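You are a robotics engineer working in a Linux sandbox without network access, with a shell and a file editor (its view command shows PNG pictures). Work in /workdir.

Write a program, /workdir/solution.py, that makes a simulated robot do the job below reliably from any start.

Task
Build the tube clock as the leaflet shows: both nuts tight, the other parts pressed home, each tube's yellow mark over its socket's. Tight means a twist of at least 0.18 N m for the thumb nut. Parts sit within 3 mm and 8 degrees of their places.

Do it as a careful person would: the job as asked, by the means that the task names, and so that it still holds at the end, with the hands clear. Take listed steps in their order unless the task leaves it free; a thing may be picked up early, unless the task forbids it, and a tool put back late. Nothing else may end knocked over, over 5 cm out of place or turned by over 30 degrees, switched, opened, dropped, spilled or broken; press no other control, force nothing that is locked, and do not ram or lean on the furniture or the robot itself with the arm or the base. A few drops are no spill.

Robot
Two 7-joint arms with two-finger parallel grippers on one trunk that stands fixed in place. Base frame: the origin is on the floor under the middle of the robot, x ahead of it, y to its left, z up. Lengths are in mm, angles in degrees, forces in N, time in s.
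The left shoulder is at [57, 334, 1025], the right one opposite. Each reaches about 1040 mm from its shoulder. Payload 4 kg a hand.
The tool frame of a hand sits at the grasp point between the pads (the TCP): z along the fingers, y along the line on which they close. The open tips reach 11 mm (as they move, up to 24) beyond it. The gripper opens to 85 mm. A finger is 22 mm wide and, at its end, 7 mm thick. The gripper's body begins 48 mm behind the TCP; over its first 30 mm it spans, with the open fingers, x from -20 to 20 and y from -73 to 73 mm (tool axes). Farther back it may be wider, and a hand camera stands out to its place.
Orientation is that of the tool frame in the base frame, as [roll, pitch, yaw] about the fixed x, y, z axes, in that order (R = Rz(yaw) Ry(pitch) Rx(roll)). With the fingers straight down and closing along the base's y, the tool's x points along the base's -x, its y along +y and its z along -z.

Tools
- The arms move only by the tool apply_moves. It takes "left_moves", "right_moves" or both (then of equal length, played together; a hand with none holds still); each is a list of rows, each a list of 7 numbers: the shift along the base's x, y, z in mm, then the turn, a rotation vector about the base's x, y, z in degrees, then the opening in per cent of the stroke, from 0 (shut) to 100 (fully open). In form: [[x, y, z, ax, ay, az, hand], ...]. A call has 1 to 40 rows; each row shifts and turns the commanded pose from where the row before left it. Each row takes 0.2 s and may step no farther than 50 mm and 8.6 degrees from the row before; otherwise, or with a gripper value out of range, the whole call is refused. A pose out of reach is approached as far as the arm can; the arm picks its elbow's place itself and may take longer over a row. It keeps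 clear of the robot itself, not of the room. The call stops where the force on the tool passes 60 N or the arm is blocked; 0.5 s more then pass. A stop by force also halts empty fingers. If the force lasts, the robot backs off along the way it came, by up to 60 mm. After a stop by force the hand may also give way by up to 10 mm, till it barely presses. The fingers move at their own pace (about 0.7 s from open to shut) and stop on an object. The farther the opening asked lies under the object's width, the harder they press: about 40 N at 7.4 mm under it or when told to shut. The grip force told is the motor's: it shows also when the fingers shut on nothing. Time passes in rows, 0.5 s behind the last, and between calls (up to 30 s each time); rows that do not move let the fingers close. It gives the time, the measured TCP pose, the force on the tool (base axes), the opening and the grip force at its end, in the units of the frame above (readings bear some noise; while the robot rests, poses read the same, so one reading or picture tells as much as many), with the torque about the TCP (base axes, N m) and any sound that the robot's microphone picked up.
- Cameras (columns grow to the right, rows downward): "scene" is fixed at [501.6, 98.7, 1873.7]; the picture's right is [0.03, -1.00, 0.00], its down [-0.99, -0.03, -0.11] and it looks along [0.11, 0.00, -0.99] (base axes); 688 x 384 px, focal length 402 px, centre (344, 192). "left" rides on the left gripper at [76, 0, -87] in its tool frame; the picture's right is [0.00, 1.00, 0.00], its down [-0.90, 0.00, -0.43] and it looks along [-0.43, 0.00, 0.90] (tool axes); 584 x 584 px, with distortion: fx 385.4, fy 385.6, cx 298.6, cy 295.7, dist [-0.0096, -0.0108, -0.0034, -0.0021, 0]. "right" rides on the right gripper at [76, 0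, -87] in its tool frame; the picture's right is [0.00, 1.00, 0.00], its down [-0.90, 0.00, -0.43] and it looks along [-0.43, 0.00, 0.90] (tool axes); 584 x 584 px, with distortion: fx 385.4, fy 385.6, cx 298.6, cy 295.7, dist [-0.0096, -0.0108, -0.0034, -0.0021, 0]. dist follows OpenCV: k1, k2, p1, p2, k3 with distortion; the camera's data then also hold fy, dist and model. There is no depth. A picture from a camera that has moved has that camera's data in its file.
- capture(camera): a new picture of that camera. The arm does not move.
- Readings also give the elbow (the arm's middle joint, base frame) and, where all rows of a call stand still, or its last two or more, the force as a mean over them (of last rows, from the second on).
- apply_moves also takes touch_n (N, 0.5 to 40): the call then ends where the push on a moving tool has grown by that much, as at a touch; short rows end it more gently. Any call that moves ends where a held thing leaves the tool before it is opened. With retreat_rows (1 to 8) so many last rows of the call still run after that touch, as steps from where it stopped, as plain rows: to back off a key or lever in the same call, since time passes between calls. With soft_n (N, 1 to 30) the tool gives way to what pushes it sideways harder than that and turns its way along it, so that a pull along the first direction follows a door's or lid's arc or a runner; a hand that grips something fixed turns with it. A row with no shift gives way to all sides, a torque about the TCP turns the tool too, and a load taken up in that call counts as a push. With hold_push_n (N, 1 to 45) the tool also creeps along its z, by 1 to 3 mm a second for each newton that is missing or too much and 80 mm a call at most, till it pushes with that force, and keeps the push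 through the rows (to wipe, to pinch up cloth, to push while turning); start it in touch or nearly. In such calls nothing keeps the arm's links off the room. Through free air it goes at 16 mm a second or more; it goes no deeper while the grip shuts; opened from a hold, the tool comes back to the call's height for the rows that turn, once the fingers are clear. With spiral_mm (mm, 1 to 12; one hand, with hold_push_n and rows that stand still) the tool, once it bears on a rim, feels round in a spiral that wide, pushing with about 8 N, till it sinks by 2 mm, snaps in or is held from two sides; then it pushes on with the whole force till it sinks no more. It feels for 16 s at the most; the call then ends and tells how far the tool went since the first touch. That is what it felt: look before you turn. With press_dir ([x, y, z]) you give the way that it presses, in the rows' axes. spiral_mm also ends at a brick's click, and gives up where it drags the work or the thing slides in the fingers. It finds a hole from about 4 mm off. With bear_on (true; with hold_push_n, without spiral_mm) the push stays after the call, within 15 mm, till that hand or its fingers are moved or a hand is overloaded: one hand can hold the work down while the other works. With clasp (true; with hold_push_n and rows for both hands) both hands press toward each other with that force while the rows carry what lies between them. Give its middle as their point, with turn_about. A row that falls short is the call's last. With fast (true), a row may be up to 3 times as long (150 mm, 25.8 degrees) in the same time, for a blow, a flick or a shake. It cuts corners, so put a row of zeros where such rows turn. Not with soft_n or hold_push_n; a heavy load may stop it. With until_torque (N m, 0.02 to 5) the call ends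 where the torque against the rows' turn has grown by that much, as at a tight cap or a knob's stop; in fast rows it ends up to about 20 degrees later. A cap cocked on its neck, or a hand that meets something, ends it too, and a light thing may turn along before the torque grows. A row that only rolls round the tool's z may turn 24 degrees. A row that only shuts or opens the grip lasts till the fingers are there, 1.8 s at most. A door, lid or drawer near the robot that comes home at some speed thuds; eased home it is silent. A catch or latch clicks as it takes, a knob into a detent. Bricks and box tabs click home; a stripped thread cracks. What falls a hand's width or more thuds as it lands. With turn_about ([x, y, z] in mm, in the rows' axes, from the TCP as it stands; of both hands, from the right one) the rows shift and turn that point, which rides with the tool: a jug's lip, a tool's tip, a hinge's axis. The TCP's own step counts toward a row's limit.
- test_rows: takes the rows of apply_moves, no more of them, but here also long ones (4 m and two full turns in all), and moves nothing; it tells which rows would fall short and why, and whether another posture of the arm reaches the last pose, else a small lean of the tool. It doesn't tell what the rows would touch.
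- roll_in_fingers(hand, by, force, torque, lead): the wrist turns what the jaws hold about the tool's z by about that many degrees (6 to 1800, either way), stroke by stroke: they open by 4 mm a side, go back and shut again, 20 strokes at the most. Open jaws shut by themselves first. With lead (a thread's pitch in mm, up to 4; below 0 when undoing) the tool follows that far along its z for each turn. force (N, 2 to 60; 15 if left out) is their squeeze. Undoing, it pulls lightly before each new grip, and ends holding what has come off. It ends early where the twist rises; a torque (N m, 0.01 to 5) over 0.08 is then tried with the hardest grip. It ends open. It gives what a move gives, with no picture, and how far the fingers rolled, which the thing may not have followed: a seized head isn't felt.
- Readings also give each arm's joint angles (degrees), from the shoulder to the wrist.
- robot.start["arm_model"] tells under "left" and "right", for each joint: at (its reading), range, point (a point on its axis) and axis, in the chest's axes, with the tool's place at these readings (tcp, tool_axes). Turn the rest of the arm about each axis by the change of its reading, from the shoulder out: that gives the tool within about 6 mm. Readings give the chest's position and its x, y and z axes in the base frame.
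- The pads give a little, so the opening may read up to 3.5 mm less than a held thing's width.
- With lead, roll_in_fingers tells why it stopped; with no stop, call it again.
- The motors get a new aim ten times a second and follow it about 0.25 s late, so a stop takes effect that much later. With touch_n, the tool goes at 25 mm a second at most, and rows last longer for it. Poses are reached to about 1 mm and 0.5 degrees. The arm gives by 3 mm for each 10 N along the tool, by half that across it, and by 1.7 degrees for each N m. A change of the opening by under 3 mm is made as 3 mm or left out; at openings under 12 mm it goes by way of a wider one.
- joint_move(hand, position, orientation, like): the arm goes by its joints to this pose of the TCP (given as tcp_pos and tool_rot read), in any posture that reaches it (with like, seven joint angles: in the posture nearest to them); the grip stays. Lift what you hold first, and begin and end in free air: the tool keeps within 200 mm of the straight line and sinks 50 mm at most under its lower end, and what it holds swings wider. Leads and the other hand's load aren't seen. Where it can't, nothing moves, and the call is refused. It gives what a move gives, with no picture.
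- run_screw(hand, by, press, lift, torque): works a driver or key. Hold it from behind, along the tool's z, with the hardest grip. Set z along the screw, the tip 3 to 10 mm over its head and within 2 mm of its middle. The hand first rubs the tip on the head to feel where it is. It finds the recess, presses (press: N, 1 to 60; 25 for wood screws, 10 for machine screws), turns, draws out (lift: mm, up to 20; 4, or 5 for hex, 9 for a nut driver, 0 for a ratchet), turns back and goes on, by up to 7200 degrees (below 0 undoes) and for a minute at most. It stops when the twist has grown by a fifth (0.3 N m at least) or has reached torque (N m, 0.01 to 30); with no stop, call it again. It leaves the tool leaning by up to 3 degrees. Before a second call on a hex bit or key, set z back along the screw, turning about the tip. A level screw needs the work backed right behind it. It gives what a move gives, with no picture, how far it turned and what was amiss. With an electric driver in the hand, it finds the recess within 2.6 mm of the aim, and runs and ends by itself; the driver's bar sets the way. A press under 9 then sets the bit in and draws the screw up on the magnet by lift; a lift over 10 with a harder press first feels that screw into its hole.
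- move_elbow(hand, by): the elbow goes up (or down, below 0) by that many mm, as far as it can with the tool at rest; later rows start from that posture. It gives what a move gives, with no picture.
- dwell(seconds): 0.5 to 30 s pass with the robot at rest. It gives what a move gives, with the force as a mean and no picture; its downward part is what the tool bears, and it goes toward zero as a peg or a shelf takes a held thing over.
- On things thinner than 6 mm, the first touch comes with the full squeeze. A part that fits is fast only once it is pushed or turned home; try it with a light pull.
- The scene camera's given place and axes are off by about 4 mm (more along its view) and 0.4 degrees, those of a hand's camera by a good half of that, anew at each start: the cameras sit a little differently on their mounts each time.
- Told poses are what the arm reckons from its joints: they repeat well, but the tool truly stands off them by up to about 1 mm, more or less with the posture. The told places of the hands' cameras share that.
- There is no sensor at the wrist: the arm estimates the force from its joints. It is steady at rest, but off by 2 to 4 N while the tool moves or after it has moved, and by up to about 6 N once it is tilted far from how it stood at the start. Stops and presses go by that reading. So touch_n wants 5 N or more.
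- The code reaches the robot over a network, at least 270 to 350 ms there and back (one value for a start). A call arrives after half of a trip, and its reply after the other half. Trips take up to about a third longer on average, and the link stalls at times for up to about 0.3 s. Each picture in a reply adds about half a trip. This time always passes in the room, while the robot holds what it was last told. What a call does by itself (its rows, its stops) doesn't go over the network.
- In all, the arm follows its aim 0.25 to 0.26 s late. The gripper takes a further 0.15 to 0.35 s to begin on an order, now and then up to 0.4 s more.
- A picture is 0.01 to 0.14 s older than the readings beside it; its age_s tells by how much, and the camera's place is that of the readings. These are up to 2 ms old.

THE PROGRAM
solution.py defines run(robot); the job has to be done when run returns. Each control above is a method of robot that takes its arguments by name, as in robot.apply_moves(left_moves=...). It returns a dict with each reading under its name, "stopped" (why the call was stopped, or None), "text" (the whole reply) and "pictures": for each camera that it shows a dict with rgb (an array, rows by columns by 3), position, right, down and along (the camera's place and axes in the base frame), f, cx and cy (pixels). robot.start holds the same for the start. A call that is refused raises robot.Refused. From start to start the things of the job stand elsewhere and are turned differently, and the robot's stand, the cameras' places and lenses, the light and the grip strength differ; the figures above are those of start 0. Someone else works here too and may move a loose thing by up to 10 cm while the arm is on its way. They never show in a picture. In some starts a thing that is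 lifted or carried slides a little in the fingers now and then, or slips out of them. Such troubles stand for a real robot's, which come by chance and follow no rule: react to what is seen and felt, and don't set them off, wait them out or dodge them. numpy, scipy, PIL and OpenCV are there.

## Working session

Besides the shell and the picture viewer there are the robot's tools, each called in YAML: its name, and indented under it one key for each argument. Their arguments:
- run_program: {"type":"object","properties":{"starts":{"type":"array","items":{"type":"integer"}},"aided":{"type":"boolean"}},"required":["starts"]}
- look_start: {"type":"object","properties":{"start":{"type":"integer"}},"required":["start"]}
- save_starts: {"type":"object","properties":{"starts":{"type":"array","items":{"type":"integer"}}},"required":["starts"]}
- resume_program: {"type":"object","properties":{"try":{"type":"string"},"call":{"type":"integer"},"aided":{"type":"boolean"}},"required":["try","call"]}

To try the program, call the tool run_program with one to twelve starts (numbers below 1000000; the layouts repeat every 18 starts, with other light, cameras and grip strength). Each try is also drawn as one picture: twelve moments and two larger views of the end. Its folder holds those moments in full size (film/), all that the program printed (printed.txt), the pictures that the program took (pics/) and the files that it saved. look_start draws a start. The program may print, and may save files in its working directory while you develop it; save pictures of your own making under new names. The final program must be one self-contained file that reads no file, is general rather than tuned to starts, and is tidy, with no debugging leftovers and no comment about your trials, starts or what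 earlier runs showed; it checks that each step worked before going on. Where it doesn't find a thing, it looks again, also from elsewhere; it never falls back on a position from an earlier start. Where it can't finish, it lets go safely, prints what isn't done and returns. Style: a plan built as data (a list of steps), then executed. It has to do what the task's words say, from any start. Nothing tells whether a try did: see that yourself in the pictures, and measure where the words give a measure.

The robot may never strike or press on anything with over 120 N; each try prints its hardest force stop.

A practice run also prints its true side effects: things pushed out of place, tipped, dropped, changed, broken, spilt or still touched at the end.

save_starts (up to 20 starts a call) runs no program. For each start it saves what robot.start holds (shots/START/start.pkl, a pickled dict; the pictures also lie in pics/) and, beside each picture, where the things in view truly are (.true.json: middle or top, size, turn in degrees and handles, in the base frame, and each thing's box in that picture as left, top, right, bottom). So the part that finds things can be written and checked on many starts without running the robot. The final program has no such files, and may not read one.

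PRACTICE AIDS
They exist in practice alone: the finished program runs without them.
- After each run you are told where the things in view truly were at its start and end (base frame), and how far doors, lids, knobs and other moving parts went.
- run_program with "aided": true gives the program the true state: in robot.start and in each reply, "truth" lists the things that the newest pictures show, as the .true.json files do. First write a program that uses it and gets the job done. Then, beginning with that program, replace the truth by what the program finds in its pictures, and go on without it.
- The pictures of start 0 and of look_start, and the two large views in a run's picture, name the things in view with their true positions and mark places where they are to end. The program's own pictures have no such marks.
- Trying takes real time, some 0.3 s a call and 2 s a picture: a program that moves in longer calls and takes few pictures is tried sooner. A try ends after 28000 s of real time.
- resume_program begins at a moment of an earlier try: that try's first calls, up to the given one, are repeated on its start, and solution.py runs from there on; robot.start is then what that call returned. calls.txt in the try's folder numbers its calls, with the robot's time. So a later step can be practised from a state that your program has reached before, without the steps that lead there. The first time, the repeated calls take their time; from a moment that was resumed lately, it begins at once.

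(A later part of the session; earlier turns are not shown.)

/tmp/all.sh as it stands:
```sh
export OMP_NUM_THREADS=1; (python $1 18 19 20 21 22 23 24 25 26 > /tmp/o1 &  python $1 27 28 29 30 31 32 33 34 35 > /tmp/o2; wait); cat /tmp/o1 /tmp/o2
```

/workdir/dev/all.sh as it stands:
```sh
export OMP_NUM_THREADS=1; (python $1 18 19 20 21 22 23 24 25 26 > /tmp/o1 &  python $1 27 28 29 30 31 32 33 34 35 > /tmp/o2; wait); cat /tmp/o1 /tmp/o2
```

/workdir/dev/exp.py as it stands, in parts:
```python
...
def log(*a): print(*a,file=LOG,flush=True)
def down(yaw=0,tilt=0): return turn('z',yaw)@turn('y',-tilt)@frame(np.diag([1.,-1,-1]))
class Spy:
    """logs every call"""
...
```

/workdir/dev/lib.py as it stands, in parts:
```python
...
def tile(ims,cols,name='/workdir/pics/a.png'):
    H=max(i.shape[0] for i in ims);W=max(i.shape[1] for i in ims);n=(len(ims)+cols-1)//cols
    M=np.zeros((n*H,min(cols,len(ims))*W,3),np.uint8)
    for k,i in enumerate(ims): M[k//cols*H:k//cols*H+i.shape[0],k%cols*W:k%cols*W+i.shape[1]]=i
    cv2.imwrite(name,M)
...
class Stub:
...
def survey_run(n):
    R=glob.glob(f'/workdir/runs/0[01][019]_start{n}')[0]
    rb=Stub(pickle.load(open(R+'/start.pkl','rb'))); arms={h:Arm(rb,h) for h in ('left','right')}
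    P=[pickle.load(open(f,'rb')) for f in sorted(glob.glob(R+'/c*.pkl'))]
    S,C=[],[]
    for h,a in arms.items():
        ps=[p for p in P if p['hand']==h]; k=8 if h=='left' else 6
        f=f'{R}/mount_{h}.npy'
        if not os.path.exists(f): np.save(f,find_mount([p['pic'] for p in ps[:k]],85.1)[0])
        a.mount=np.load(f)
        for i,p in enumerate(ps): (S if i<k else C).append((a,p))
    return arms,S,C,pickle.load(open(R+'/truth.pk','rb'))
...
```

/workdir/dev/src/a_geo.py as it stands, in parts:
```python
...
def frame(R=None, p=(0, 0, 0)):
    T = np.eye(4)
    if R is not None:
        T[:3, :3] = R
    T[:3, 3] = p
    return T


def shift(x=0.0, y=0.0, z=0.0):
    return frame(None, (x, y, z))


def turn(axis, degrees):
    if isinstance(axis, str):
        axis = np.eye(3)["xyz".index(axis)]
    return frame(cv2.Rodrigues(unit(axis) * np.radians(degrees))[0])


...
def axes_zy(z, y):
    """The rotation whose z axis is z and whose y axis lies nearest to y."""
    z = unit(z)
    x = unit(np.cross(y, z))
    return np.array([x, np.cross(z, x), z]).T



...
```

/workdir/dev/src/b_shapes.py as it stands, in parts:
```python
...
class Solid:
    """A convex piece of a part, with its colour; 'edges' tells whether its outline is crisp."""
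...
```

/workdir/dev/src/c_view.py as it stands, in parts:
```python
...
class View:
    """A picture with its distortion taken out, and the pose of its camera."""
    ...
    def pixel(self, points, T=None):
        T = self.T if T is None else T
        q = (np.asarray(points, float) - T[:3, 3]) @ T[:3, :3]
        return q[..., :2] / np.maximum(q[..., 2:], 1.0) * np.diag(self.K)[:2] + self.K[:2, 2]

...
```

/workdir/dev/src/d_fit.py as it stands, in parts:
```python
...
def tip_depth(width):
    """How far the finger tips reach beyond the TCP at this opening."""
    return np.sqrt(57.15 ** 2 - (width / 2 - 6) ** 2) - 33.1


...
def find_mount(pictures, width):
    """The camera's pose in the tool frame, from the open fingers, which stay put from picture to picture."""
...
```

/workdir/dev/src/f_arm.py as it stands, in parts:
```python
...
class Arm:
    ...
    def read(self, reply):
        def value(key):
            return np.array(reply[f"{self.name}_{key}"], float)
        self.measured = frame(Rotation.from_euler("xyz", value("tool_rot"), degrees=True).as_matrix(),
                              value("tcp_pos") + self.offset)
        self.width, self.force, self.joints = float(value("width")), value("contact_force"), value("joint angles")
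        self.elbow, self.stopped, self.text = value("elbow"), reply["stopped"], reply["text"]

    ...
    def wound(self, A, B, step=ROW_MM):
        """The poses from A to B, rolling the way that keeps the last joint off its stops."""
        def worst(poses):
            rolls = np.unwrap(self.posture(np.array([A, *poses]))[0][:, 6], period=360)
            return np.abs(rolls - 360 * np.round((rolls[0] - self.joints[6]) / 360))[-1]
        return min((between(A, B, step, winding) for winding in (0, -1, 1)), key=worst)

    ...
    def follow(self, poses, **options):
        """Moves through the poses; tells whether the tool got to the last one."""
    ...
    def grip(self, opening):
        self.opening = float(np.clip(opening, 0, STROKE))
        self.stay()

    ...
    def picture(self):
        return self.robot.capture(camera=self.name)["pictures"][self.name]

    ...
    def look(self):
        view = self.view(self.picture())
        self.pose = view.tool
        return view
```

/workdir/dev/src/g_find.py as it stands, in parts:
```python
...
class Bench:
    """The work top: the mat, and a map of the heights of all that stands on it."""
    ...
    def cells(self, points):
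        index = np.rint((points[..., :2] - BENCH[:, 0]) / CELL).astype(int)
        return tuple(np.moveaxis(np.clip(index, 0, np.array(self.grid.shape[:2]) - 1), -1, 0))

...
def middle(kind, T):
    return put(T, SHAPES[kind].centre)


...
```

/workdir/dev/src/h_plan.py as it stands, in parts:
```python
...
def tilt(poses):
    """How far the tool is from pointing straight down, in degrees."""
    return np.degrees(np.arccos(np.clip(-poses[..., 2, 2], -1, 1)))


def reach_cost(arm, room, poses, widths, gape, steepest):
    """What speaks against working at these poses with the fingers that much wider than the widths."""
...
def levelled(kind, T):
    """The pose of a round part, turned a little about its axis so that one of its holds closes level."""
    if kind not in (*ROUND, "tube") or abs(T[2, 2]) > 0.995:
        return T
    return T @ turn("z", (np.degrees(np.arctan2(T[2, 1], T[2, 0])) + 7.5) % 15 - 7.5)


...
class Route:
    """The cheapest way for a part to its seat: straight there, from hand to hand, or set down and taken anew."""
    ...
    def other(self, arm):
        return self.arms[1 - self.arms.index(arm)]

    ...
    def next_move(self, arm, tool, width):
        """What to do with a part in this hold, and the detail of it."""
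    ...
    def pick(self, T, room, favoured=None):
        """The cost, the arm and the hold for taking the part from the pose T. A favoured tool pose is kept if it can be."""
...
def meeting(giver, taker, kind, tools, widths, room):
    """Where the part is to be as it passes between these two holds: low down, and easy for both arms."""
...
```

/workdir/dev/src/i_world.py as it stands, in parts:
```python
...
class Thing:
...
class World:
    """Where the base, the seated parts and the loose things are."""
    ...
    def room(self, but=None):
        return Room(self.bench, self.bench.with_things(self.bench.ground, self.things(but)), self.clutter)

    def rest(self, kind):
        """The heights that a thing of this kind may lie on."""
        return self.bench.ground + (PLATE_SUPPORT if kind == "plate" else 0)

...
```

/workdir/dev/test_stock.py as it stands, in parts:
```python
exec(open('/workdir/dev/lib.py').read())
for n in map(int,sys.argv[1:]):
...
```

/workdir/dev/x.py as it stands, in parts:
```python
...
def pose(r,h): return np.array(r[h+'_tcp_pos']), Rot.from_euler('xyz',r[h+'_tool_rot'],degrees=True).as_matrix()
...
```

View /workdir/pics/a.png

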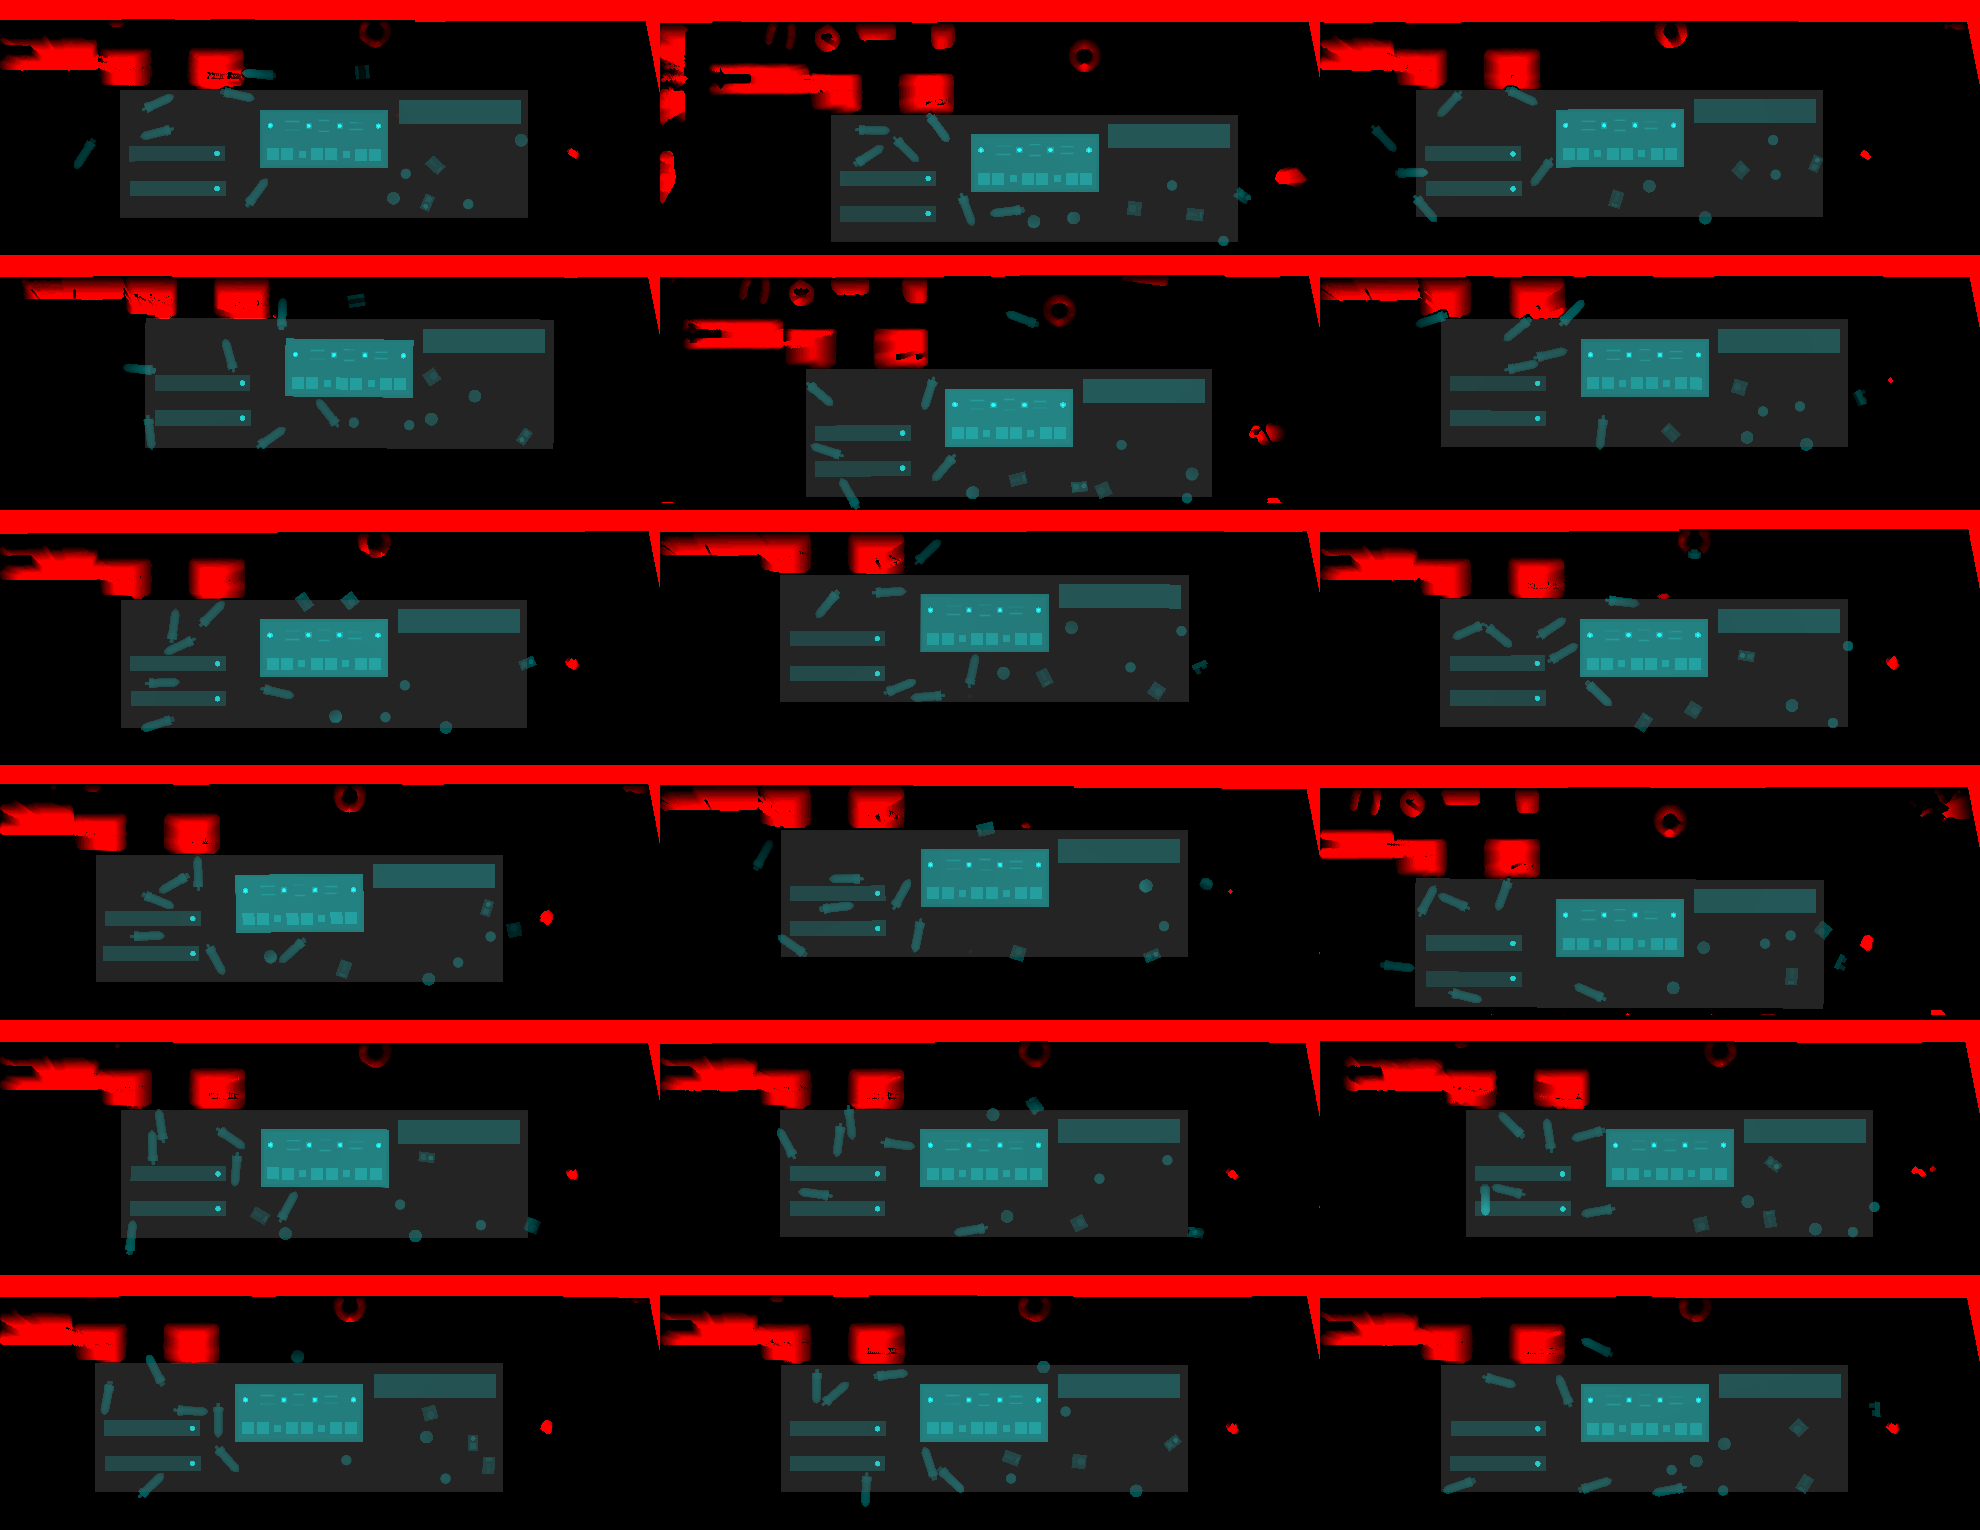

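```bash
cd /workdir && cat > dev/src/h_steps.py <<'E'
# ---------------------------------------------------------------- the plan

# place: where the part's foot ends, in the base's frame; entry: how far above that it first meets the base.
Step = collections.namedtuple("Step", "name kind place entry push")
PLAN = [*(Step(f"{kind} module", kind, (MODULES[kind][0], REAR_Y, 31.0), 6.0, 30) for kind in MODULES),
        Step("cover plate", "plate", (0.0, REAR_Y, 57.0), 16.7, 10),
        *(Step(f"thumb nut {n}", "nut", (x, REAR_Y, 61.0), 12.7, 4) for n, x in enumerate(POST_XS, 1)),
        *(Step(f"knob {n}", "knob", (x, REAR_Y, 63.0), 10.6, 30) for n, x in enumerate(SHAFT_XS, 1)),
        *(Step(f"lamp {n}", "lamp", (x, SOCKET_Y, 31.0), 8.0, 30) for n, x in enumerate(LAMP_XS, 1)),
        *(Step(f"tube {n}", "tube", (x, SOCKET_Y, 31.0), 8.0, 30) for n, x in enumerate(TUBE_XS, 1))]

E
cat >> dev/lib.py <<'E'
def load_world(n):
    d,base,cl,loose=pickle.load(open(f'/tmp/world{n}.pk','rb')); w=World(); w.bench=Bench.__new__(Bench); w.bench.__dict__.update(d); w.bench.mat=Solid(d['mat'],'mat')
    w.base,w.clutter,w.loose=base,cl,[Thing(*t) for t in loose]; return w
E
cat > dev/test_route.py <<'E'
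exec(open('/workdir/dev/lib.py').read())
for n in map(int,sys.argv[1:]):
    t0=time.time()
    R=glob.glob(f'/workdir/runs/0[01][019]_start{n}')[0]
    rb=Stub(pickle.load(open(R+'/start.pkl','rb'))); arms=[Arm(rb,'left'),Arm(rb,'right')]
    w=load_world(n); s=''
    w.base=frame(turn('z',-90)[:3,:3],(*w.base[:2,3],762))
    for t in w.loose:
        if t.kind=='plate' and t.pose[:3,0]@w.base[:3,0]<0: t.pose=t.pose@turn('z',180)
        if t.kind!='rack' and t.kind!='lamp':
            u=put(t.pose,t.shape.hull); f=(u[:,2]-w.rest(t.kind)[w.bench.cells(u)]).min()
            if f<4: t.pose=shift(z=-f)@t.pose
    for st in PLAN:
        goal=w.base@shift(*st.place); r=Route(arms,st.kind,goal,w.room())
        c=[(*r.pick(t.pose,w.room(t)),t) for t in w.loose if t.kind==st.kind]
        cost,arm,k,t=min(c,key=lambda x:x[0]); w.loose.remove(t); s+=' %s'%st.kind[:2]
        if arm is None: s+='!!!'; w.seated[st]=np.eye(4); continue
        H=r.holds; s+='%.0f:%s%.0f'%(cost,arm.name[0].upper(),tilt(levelled(t.kind,t.pose)@H.tools[k]))
        for _ in range(5):
            m,d=r.next_move(arm,H.tools[k],H.widths[k])
            if m=='seat': s+='/%.0f'%tilt(H.tools[k]); break
            if m=='pass':
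                M=meeting(arm,r.other(arm),t.kind,(H.tools[k],H.tools[d]),(H.widths[k],H.widths[d]),w.room()); arm=r.other(arm); k=d; s+='>'+arm.name[0].upper()
                if M[2,3]>945: s+='^'
            else: arm=arms[r.next_arm]; k=r.next_hold; s+='_'+arm.name[0].upper()
        w.seated[st]=np.eye(4)
    print(n-18,round(time.time()-t0),s,flush=True)
E
bash dev/all.sh dev/test_route.py
```

```text
0 39  dr12:R15/15 ti20:R14>L/15 po9:R0/0 pl0:R15/15 nu0:L4/0 nu0:R5/0 kn0:L0/0 kn1:R15/15 la0:L1/0 la0:L1/0 tu4:L1>R/15 tu6:L1>R/15 tu9:L1>R/0 tu13:L14>R/0 tu14:L0>R/0 tu20:L15>R^>L/0
1 66  dr9:R3/0 ti9:R0/0 po15:R35/0 pl0:R0/0 nu0:L12/0 nu1:R14/0 kn0:R1/0 kn0:R1/0 la0:L0/0 la0:L1/0 tu5:L1>R/0 tu7:L16>R/15 tu8:L3>R^>L/0 tu9:L4>R>L/0 tu9:L0>R>L/0 tu!!!
2 36  dr2:L1/0 ti2:L0/0 po4:R15/15 pl1:R15/15 nu0:L2/0 nu1:R11/0 kn1:R15/15 kn1:R14/15 la0:L0/0 la0:L0/0 tu5:L1>R/30 tu7:L21>R/15 tu8:L2>R>L/0 tu9:L17>R>L^/0 tu10:L3>R/0 tu14:L1>R/0
3 35  dr12:R36>L/15 ti9:R1_L/15 po4:R16/15 pl2:R30/30 nu5:R2_L/0 nu1:R4/0 kn1:L15/15 kn2:R10/15 la0:L0/0 la0:L15/15 tu4:R0>L/0 tu5:R1>L/0 tu5:L0>R/0 tu5:L6>R/0 tu9:L2>R>L/15 tu16:L15>R/0
4 19  dr2:L2/0 ti2:R2/0 po2:R8/0 pl0:R0/0 nu0:L13/0 nu0:R13/0 kn1:R1/0 kn1:R4/0 la0:L1/0 la0:L1/0 tu4:L0>R/0 tu5:L1>R/0 tu5:R3>L/0 tu10:R33>L>R/0 tu!!! tu!!!
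5 43  dr9:L0/0 ti16:R1_L/15 po23:R4>L^_R/15 pl2:R30/30 nu0:L2/0 nu!!! kn1:L15/15 kn1:R14/15 la0:L0/0 la0:L1/0 tu4:R2>L/0 tu9:L18>R>L/0 tu9:L1>R>L/0 tu20:L15>R>L/0 tu25:L27>R>L/15 tu!!!
6 27  dr4:L8/15 ti9:R14_L/0 po2:R1/0 pl0:R15/15 nu0:L1/0 nu5:L13_R/0 kn1:L0/0 kn1:L1/0 la0:L0/0 la0:L0/0 tu4:L14>R/15 tu9:L1>R^>L/0 tu9:L13>R>L/0 tu!!! tu!!! tu!!!
7 24  dr2:L1/0 ti9:R1_L/15 po24:R1>L_R/15 pl2:R30/30 nu0:L4/0 nu!!! kn2:L15/15 kn1:R15/15 la0:L1/0 la0:L0/0 tu4:R0>L/0 tu5:R1>L/0 tu5:L5>R/15 tu10:L16>R>L/0 tu10:L15>R/0 tu!!!
8 39  dr2:L6/0 ti2:L1/0 po2:R0/0 pl0:R15/15 nu5:R7_L/0 nu16:L34>R/0 kn1:R15/15 kn1:R16/15 la0:L0/0 la0:L1/0 tu4:L15>R/15 tu6:L15>R/15 tu5:L0>R/0 tu5:L0>R/0 tu9:L15>R>L/0 tu!!!
9 37  dr2:L1/0 ti7:R1_L/0 po3:R15/15 pl1:R15/15 nu0:L2/0 nu5:L27/0 kn1:L16/15 kn1:R15/15 la0:L1/0 la0:L1/0 tu7:L4>R/15 tu6:L14>R/15 tu9:L1>R>L/0 tu9:L19>R>L^/0 tu!!! tu!!!
10 13  dr9:L20_L/0 ti4:L15/15 po4:R15/15 pl2:R30/30 nu5:R9_L/0 nu!!! kn2:R15/15 kn!!! la0:L0/0 la0:L1/0 tu5:L2>R/30 tu6:L22>R/15 tu10:L16>R>L/0 tu13:L0>R/15 tu!!! tu!!!
11 40  dr11:L16/15 ti10:R0/0 po15:R15>L/0 pl0:R15/15 nu0:L5/0 nu0:R1/0 kn1:R14/15 kn1:R0/0 la0:L0/0 la0:L0/0 tu4:R1>L/0 tu5:L2>R/15 tu4:L1>R/0 tu5:L14>R/0 tu9:L16>R>L/0 tu19:L15>R^>L/0
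12 22  dr2:L2/0 ti9:R6_L/0 po6:R1_R/0 pl0:R15/15 nu0:L2/0 nu0:R4/0 kn1:L1/0 kn1:R16/15 la0:L0/0 la0:L0/0 tu4:R1>L/0 tu6:L15>R/15 tu5:L15>R/0 tu5:L14>R/0 tu5:L16>R/15 tu!!!
13 31  dr!!! ti2:L2/0 po3:R30/0 pl0:R15/15 nu0:L3/0 nu!!! kn1:R15/15 kn1:R15/15 la0:L0/0 la0:L0/0 tu4:R2>L/0 tu6:L14>R/15 tu5:L1>R/0 tu10:L16>R>L/0 tu9:L17>R>L/0 tu!!!
14 48  dr2:L1/0 ti2:R2/0 po2:R0/0 pl0:R15/15 nu0:L1/0 nu0:R1/0 kn1:R14/15 kn1:R1/0 la0:L1/0 la0:L0/0 tu4:R1>L/0 tu5:L1>R/0 tu4:L4>R/0 tu8:L3>R>L/0 tu13:L1>R>L/0 tu!!!
15 32  dr6:R1_L/0 ti5:R15/15 po3:R15/15 pl1:R15/15 nu5:R5_L/0 nu!!! kn1:L1/0 kn1:L0/0 la0:L0/0 la0:L1/0 tu5:L0>R/30 tu6:L2>R/15 tu9:L14>R>L/0 tu10:L1>R/0 tu!!! tu!!!
16 63  dr6:L1_L/0 ti2:L1/0 po2:R1/0 pl0:R15/15 nu5:R2_L/0 nu6:R17_R/0 kn1:L1/0 kn1:R15/15 la0:L0/0 la0:L0/0 tu4:L4>R/15 tu7:L1>R/15 tu4:L14>R/0 tu9:L11>R>L/0 tu4:R0>L/0 tu14:L1>R/0
17 42  dr4:L16/15 ti4:R14/15 po12:R15>L/0 pl0:R15/15 nu0:L1/0 nu0:R6/0 kn0:L0/0 kn1:L2/0 la0:L0/0 la0:L1/0 tu4:R0>L/0 tu4:R2>L/0 tu4:L15>R/0 tu10:L2>R>L/0 tu11:L16>R>L/0 tu!!!
```

```bash
cd /workdir && cat > /tmp/v.py <<'E'
exec(open('/workdir/dev/lib.py').read())
def desc(H,k):
    T=H.tools[k]; tip=put(T,(0,0,tip_depth(H.widths[k])))
    return 'tilt%.0f camaz%.0f tipz%.0f w%.0f'%(tilt(T),np.degrees(np.arctan2(*put(T,MOUNT[:3,3])[1::-1])),tip[2],H.widths[k])
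for n in map(int,sys.argv[1:]):
    R=glob.glob(f'/workdir/runs/0[01][019]_start{n}')[0]
    rb=Stub(pickle.load(open(R+'/start.pkl','rb'))); arms=[Arm(rb,'left'),Arm(rb,'right')]
    w=load_world(n); w.base=frame(turn('z',-90)[:3,:3],(*w.base[:2,3],762)); H=HOLDS('tube')
    w.loose=[t for t in w.loose if t.kind in('tube','rack')]
    for st in PLAN:
        if st.kind=='tube':
            r=Route(arms,'tube',w.base@shift(*st.place),w.room())
            print(n-18,st.name,' | '.join('%s %.1f %s'%(a.name,(r.seats[a]+H.flaws).min(),desc(H,(r.seats[a]+H.flaws).argmin())) for a in arms))
        w.seated[st]=np.eye(4)
    for t in w.loose:
        if t.kind!='tube': continue
        u=put(t.pose,t.shape.hull); f=(u[:,2]-w.rest(t.kind)[w.bench.cells(u)]).min()
        if f<4: t.pose=shift(z=-f)@t.pose
        P=levelled('tube',t.pose)@H.tools; s=''
        for a in arms:
            c=reach_cost(a,w.room(t),P,H.widths,GAPE,62)+H.flaws
            for wd in (20.2,18):
                cc=np.where(H.widths==wd,c,np.inf); s+=' | %s %.1f'%(a.name[0],cc.min())+(' '+desc(H,cc.argmin()) if cc.min()<99 else '')
        print('  ',middle('tube',t.pose).round(),round(f,1),s)
E
python /tmp/v.py 24 27 22
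```

```text
6 tube 1 left 0.0 tilt0 camaz-90 tipz29 w18 | right 0.2 tilt15 camaz-90 tipz29 w18
6 tube 2 left 0.4 tilt0 camaz-30 tipz36 w18 | right 1.6 tilt15 camaz-165 tipz29 w18
6 tube 3 left 0.4 tilt0 camaz-30 tipz26 w18 | right 0.5 tilt0 camaz-150 tipz22 w18
6 tube 4 left 0.4 tilt0 camaz-30 tipz36 w18 | right 0.5 tilt0 camaz-150 tipz36 w18
6 tube 5 left 0.4 tilt0 camaz-30 tipz26 w18 | right 0.5 tilt0 camaz-150 tipz26 w18
6 tube 6 left 0.4 tilt0 camaz-30 tipz36 w18 | right 0.5 tilt0 camaz-150 tipz36 w18
   [575. 144. 772.] 0.0  | l inf | l inf | r inf | r inf
   [731. 275. 771.] 0.4  | l 0.2 tilt105 camaz0 tipz15 w20 | l 5.4 tilt105 camaz0 tipz35 w18 | r inf | r inf
   [594. 374. 772.] 0.4  | l inf | l inf | r inf | r inf
   [667. 339. 772.] 0.1  | l inf | l inf | r inf | r inf
   [707. 352. 772.] -0.8  | l inf | l 0.4 tilt105 camaz15 tipz49 w18 | r inf | r inf
   [511. 384. 772.] -0.7  | l inf | l 0.2 tilt90 camaz90 tipz48 w18 | r inf | r inf
9 tube 1 left 0.0 tilt0 camaz-90 tipz29 w18 | right 0.6 tilt15 camaz-75 tipz29 w18
9 tube 2 left 0.4 tilt0 camaz-30 tipz36 w18 | right 1.8 tilt15 camaz-15 tipz36 w18
9 tube 3 left 0.4 tilt0 camaz-30 tipz26 w18 | right 1.1 tilt15 camaz-150 tipz29 w18
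9 tube 4 left 0.4 tilt0 camaz-30 tipz36 w18 | right 1.4 tilt15 camaz-165 tipz29 w18
9 tube 5 left 0.4 tilt0 camaz-30 tipz26 w18 | right 0.2 tilt0 camaz-150 tipz26 w18
9 tube 6 left 0.4 tilt0 camaz-30 tipz36 w18 | right 1.1 tilt0 camaz-135 tipz36 w18
   [722. 303. 772.] 0.6  | l inf | l 12.9 tilt90 camaz0 tipz48 w18 | r inf | r inf
   [550. 268. 772.] 0.3  | l inf | l 0.2 tilt90 camaz-0 tipz41 w18 | r inf | r 0.5 tilt75 camaz-0 tipz40 w18
   [702. 351. 772.] 0.3  | l 1.4 tilt75 camaz75 tipz17 w20 | l 0.2 tilt90 camaz75 tipz34 w18 | r inf | r inf
   [597. 404. 772.] 0.8  | l inf | l inf | r inf | r inf
   [668. 383. 772.] 0.6  | l inf | l inf | r inf | r inf
   [567. 115. 772.] -0.3  | l inf | l 0.8 tilt75 camaz90 tipz33 w18 | r inf | r 0.6 tilt75 camaz90 tipz33 w18
4 tube 1 left 0.0 tilt0 camaz-90 tipz29 w18 | right 0.0 tilt0 camaz-135 tipz29 w18
4 tube 2 left 0.4 tilt0 camaz-30 tipz36 w18 | right 0.5 tilt0 camaz-150 tipz36 w18
4 tube 3 left 0.3 tilt0 camaz-45 tipz29 w18 | right 0.5 tilt0 camaz-150 tipz26 w18
4 tube 4 left 0.4 tilt0 camaz-30 tipz36 w18 | right 0.5 tilt0 camaz-150 tipz36 w18
4 tube 5 left 0.3 tilt0 camaz-45 tipz29 w18 | right 0.5 tilt0 camaz-150 tipz26 w18
4 tube 6 left 0.4 tilt0 camaz-30 tipz36 w18 | right 0.5 tilt0 camaz-150 tipz36 w18
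   [661. 379. 772.] 1.2  | l 0.2 tilt75 camaz15 tipz17 w20 | l 0.2 tilt90 camaz15 tipz34 w18 | r inf | r inf
   [662. 161. 772.] 1.9  | l inf | l inf | r inf | r inf
   [513. 131. 772.] 0.9  | l 0.8 tilt75 camaz-0 tipz17 w20 | l 0.8 tilt90 camaz-0 tipz41 w18 | r 0.6 tilt75 camaz-0 tipz17 w20 | r 0.2 tilt90 camaz0 tipz34 w18
   [462. 321. 771.] 0.4  | l 0.1 tilt90 camaz45 tipz18 w20 | l 0.2 tilt90 camaz45 tipz34 w18 | r 0.2 tilt105 camaz45 tipz15 w20 | r 0.5 tilt105 camaz45 tipz35 w18
   [811. -26. 761.] 2.4  | l inf | l inf | r inf | r 1.5 tilt120 camaz75 tipz50 w18
   [547. 365. 771.] 1.0  | l inf | l inf | r inf | r inf
```

```bash
cd /workdir && cat > solution.py <<'E'
exec(open('/workdir/dev/exp.py').read())
def run(robot):
    robot=Spy(robot); L,R=Arm(robot,'left'),Arm(robot,'right')
    def to(a,T):
        if not a.follow(a.wound(a.pose,T)): log('SHORT')
    to(L,shift(400,480,1080)@down(0))
    ps=[]
    for y in (-60,-160,-260):
        to(R,shift(650,y,980)@down(0,10)); ps.append(R.picture())
    R.mount=find_mount(ps,85.1)[0]
    to(R,shift(550,-200,1100)@down(0,0))
    out=[]
    def shot(name,Tl,target,dist):
        to(L,Tl); c=put(Tl,target)
        o=down(0,25.4); to(R,shift(*(c+[0,0,dist]-(o@R.mount)[:3,3]))@o); v=R.look()
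        out.append((name,v.rgb,v.K,v.T,L.measured,L.width)); pickle.dump(out,open('hand.pk','wb'))
    flat=shift(600,-20,900)@frame(axes_zy((0,-1,0),(1,0,0)))
    if flat[2,0]>0: flat=flat@turn('z',180)
    L.opening=0; L.grip(22)
    shot('side22',shift(z=20)@flat,(0,0,-10),170)
    L.grip(60); shot('side60',shift(z=20)@flat,(0,0,-30),200)
    L.grip(22)
    to(R,shift(550,-200,1150)@down(0,0))
    shot('edge',flat@turn('z',90),(20,0,-70),230)
    to(R,shift(550,-200,1150)@down(0,0))
    shot('cam',flat@turn('z',180),(0,0,-80),280)
    # how near may the hands come
    to(R,shift(550,-200,1150)@down(0,0)); to(L,shift(600,0,950)@frame(axes_zy((0,-1,-1),(1,0,0))))
    T=shift(600,0,950)@frame(axes_zy((0,1,-1),(0,1,1))); R.grip(30)
    to(R,T@shift(z=-120))
    for z in (-70,-60,-50): R.go(T@shift(z=z),touch_n=8)
    R.look(); L.look()
E
```

```text
(no output)
```

run_program:
  starts: [14]

```text
start 14: the program ran to its end; ended at 71 s after 34 calls; force stops 0; side effects: none; picture: runs/012_start14/film.png
truly, at the start (base frame, mm): cover plate middle [717.0, -270.0, 776.0], turned -90.0 degrees; driver module middle [540.0, -200.0, 770.0], turned 9.0 degrees; timer module middle [530.0, -63.0, 769.0], turned 13.0 degrees; power module middle [650.0, -207.0, 773.0], turned -128.0 degrees; thumb nut middle [575.0, -156.0, 769.0], turned 0.0 degrees; setting knob middle [564.0, -409.0, 770.0], turned 15.0 degrees; colon lamp middle [562.0, 214.0, 793.0], turned -90.0 degrees; thumb nut middle [520.0, -291.0, 769.0], turned 166.0 degrees; setting knob middle [514.0, -366.0, 770.0], turned 99.0 degrees; colon lamp middle [632.0, 214.0, 793.0], turned -90.0 degrees; number tube middle [711.0, 162.0, 772.0], turned 175.0 degrees; number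 tube middle [730.0, 317.0, 772.0], turned -38.0 degrees; number tube middle [557.0, 143.0, 772.0], turned -179.0 degrees; number tube middle [598.0, 323.0, 772.0], turned 159.0 degrees; number tube middle [709.0, 241.0, 772.0], turned -73.0 degrees; number tube middle [580.0, 369.0, 784.0], turned -84.0 degrees
truly, at the end (base frame, mm): cover plate middle [717.0, -270.0, 776.0], turned -90.0 degrees; driver module middle [540.0, -200.0, 770.0], turned 9.0 degrees; timer module middle [530.0, -63.0, 769.0], turned 13.0 degrees; power module middle [650.0, -207.0, 773.0], turned -128.0 degrees; thumb nut middle [575.0, -156.0, 769.0], turned 0.0 degrees; setting knob middle [564.0, -409.0, 770.0], turned 15.0 degrees; colon lamp middle [562.0, 214.0, 793.0], turned -90.0 degrees; thumb nut middle [520.0, -291.0, 769.0], turned 166.0 degrees; setting knob middle [514.0, -366.0, 770.0], turned 99.0 degrees; colon lamp middle [632.0, 214.0, 793.0], turned -90.0 degrees; number tube middle [711.0, 162.0, 772.0], turned 175.0 degrees; number tube middle [730.0, 317.0, 772.0], turned -38.0 degrees; number tube middle [557.0, 143.0, 772.0], turned -179.0 degrees; number tube middle [598.0, 323.0, 772.0], turned 159.0 degrees; number tube middle [709.0, 241.0, 772.0], turned -73.0 degrees; number tube middle [580.0, 369.0, 784.0], turned -84.0 degrees
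```

```bash
cd /workdir && tail -12 runs/012_start14/log.txt; cat > /tmp/v.py <<'E'
exec(open('/workdir/dev/lib.py').read())
out=pickle.load(open('runs/012_start14/hand.pk','rb')); ims=[]
for name,rgb,K,T,tool,w in out:
    v=View.__new__(View); v.K=K; v.T=T; v.rgb=rgb
    # plane through tool axis facing the camera
    ax=0 if abs(tool[2,1])>0.7 else 1
    s=8 if name=='side22' else 3.6
    zr=(-70,35) if name=='side22' else (-190,43); ur=(-52,53) if name=='side22' else (-116,117)
    U,Z=np.meshgrid(np.arange(*ur,1/s),np.arange(zr[1],zr[0],-1/s)); P=np.zeros(U.shape+(3,)); P[...,ax]=U; P[...,2]=Z
    P[...,1-ax]=np.sign(tool[2,1-ax])*(7 if name.startswith('side') else 0)
    im=cv2.remap(rgb,v.pixel(put(tool,P)).astype(np.float32),None,cv2.INTER_CUBIC)[:,:,::-1]
    im=(255*(im/255.)**0.6).astype(np.uint8)[:830,:830].copy(); g=10 if s>5 else 20
    for u in range(-120,120,g):
        for z in range(-200,40,g): cv2.drawMarker(im,(int((u-ur[0])*s),int((zr[1]-z)*s)),(255,0,255),0,5)
        cv2.putText(im,str(u),(int((u-ur[0])*s)-8,12),0,0.4,(0,255,255))
    for z in range(-200,40,g): cv2.putText(im,str(z),(0,int((zr[1]-z)*s)+4),0,0.4,(0,255,255))
    ims.append(im); print(name,w,tip_depth(w),put(inv(tool),T[:3,3]))
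tile(ims,2)
E
python /tmp/v.py
```

```text
23 apply l  [601.2, -19.3, 899.1] [-145, -90, -125] F [1.1, -3.0, 6.4] w 22.4 0.0 J [-28, 95, -72, 81, -22, 40, 120] t 45.9
24 apply r  [570.0, 59.9, 1066.3] [180, -25, 0] F [-0.3, -0.9, -1.3] w 85.1 0.0 J [53, 33, 14, 63, 10, 66, -45] t 48.1
25 capture right
26 apply r  [550.2, -200.1, 1149.5] [180, 0, 0] F [1.0, -0.1, -1.0] w 85.1 0.1 J [20, 28, 11, 50, -5, 102, -12] t 51.0
27 apply l  [601.0, -0.1, 949.7] [180, 45, 90] F [1.7, -2.8, 3.6] w 22.4 0.1 J [6, 43, -9, 79, -47, 57, -76] t 56.7
28 apply r  [550.0, -199.8, 1149.6] [-180, 0, 0] F [0.7, 0.1, -1.1] w 30.1 0.1 J [20, 28, 11, 51, -5, 102, -11] t 58.6
29 apply r  [600.3, -84.6, 1034.2] [135, 0, 180] F [-1.2, -1.6, -0.6] w 30.1 0.1 J [-20, 43, -44, 74, -18, 62, 174] t 64.3
30 apply r {'touch_n': 8} [600.1, -49.2, 998.6] [135, 0, 180] F [-1.1, -2.2, -1.2] w 30.1 0.0 J [-20, 49, -53, 76, -7, 54, 167] t 67.2
31 apply r {'touch_n': 8} [600.4, -42.5, 991.5] [135, 0, 180] F [-0.7, -0.9, -1.4] w 30.1 0.0 J [-20, 50, -55, 77, -5, 52, 166] t 68.4
32 apply r {'touch_n': 8} [600.4, -35.6, 984.7] [135, 0, 180] F [-0.6, -1.1, -1.6] w 30.1 0.1 J [-19, 52, -56, 77, -3, 51, 164] t 69.6
33 capture right
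34 capture left
side22 22.4 23.81293789640454 [-170.8    -3.36   -8.89]
side60 60.5 18.649975845404988 [-200.22   -1.89  -28.72]
edge 22.4 23.81293789640454 [ 19.46 230.12 -70.68]
cam 22.4 23.81293789640454 [281.2    1.12 -79.69]
```

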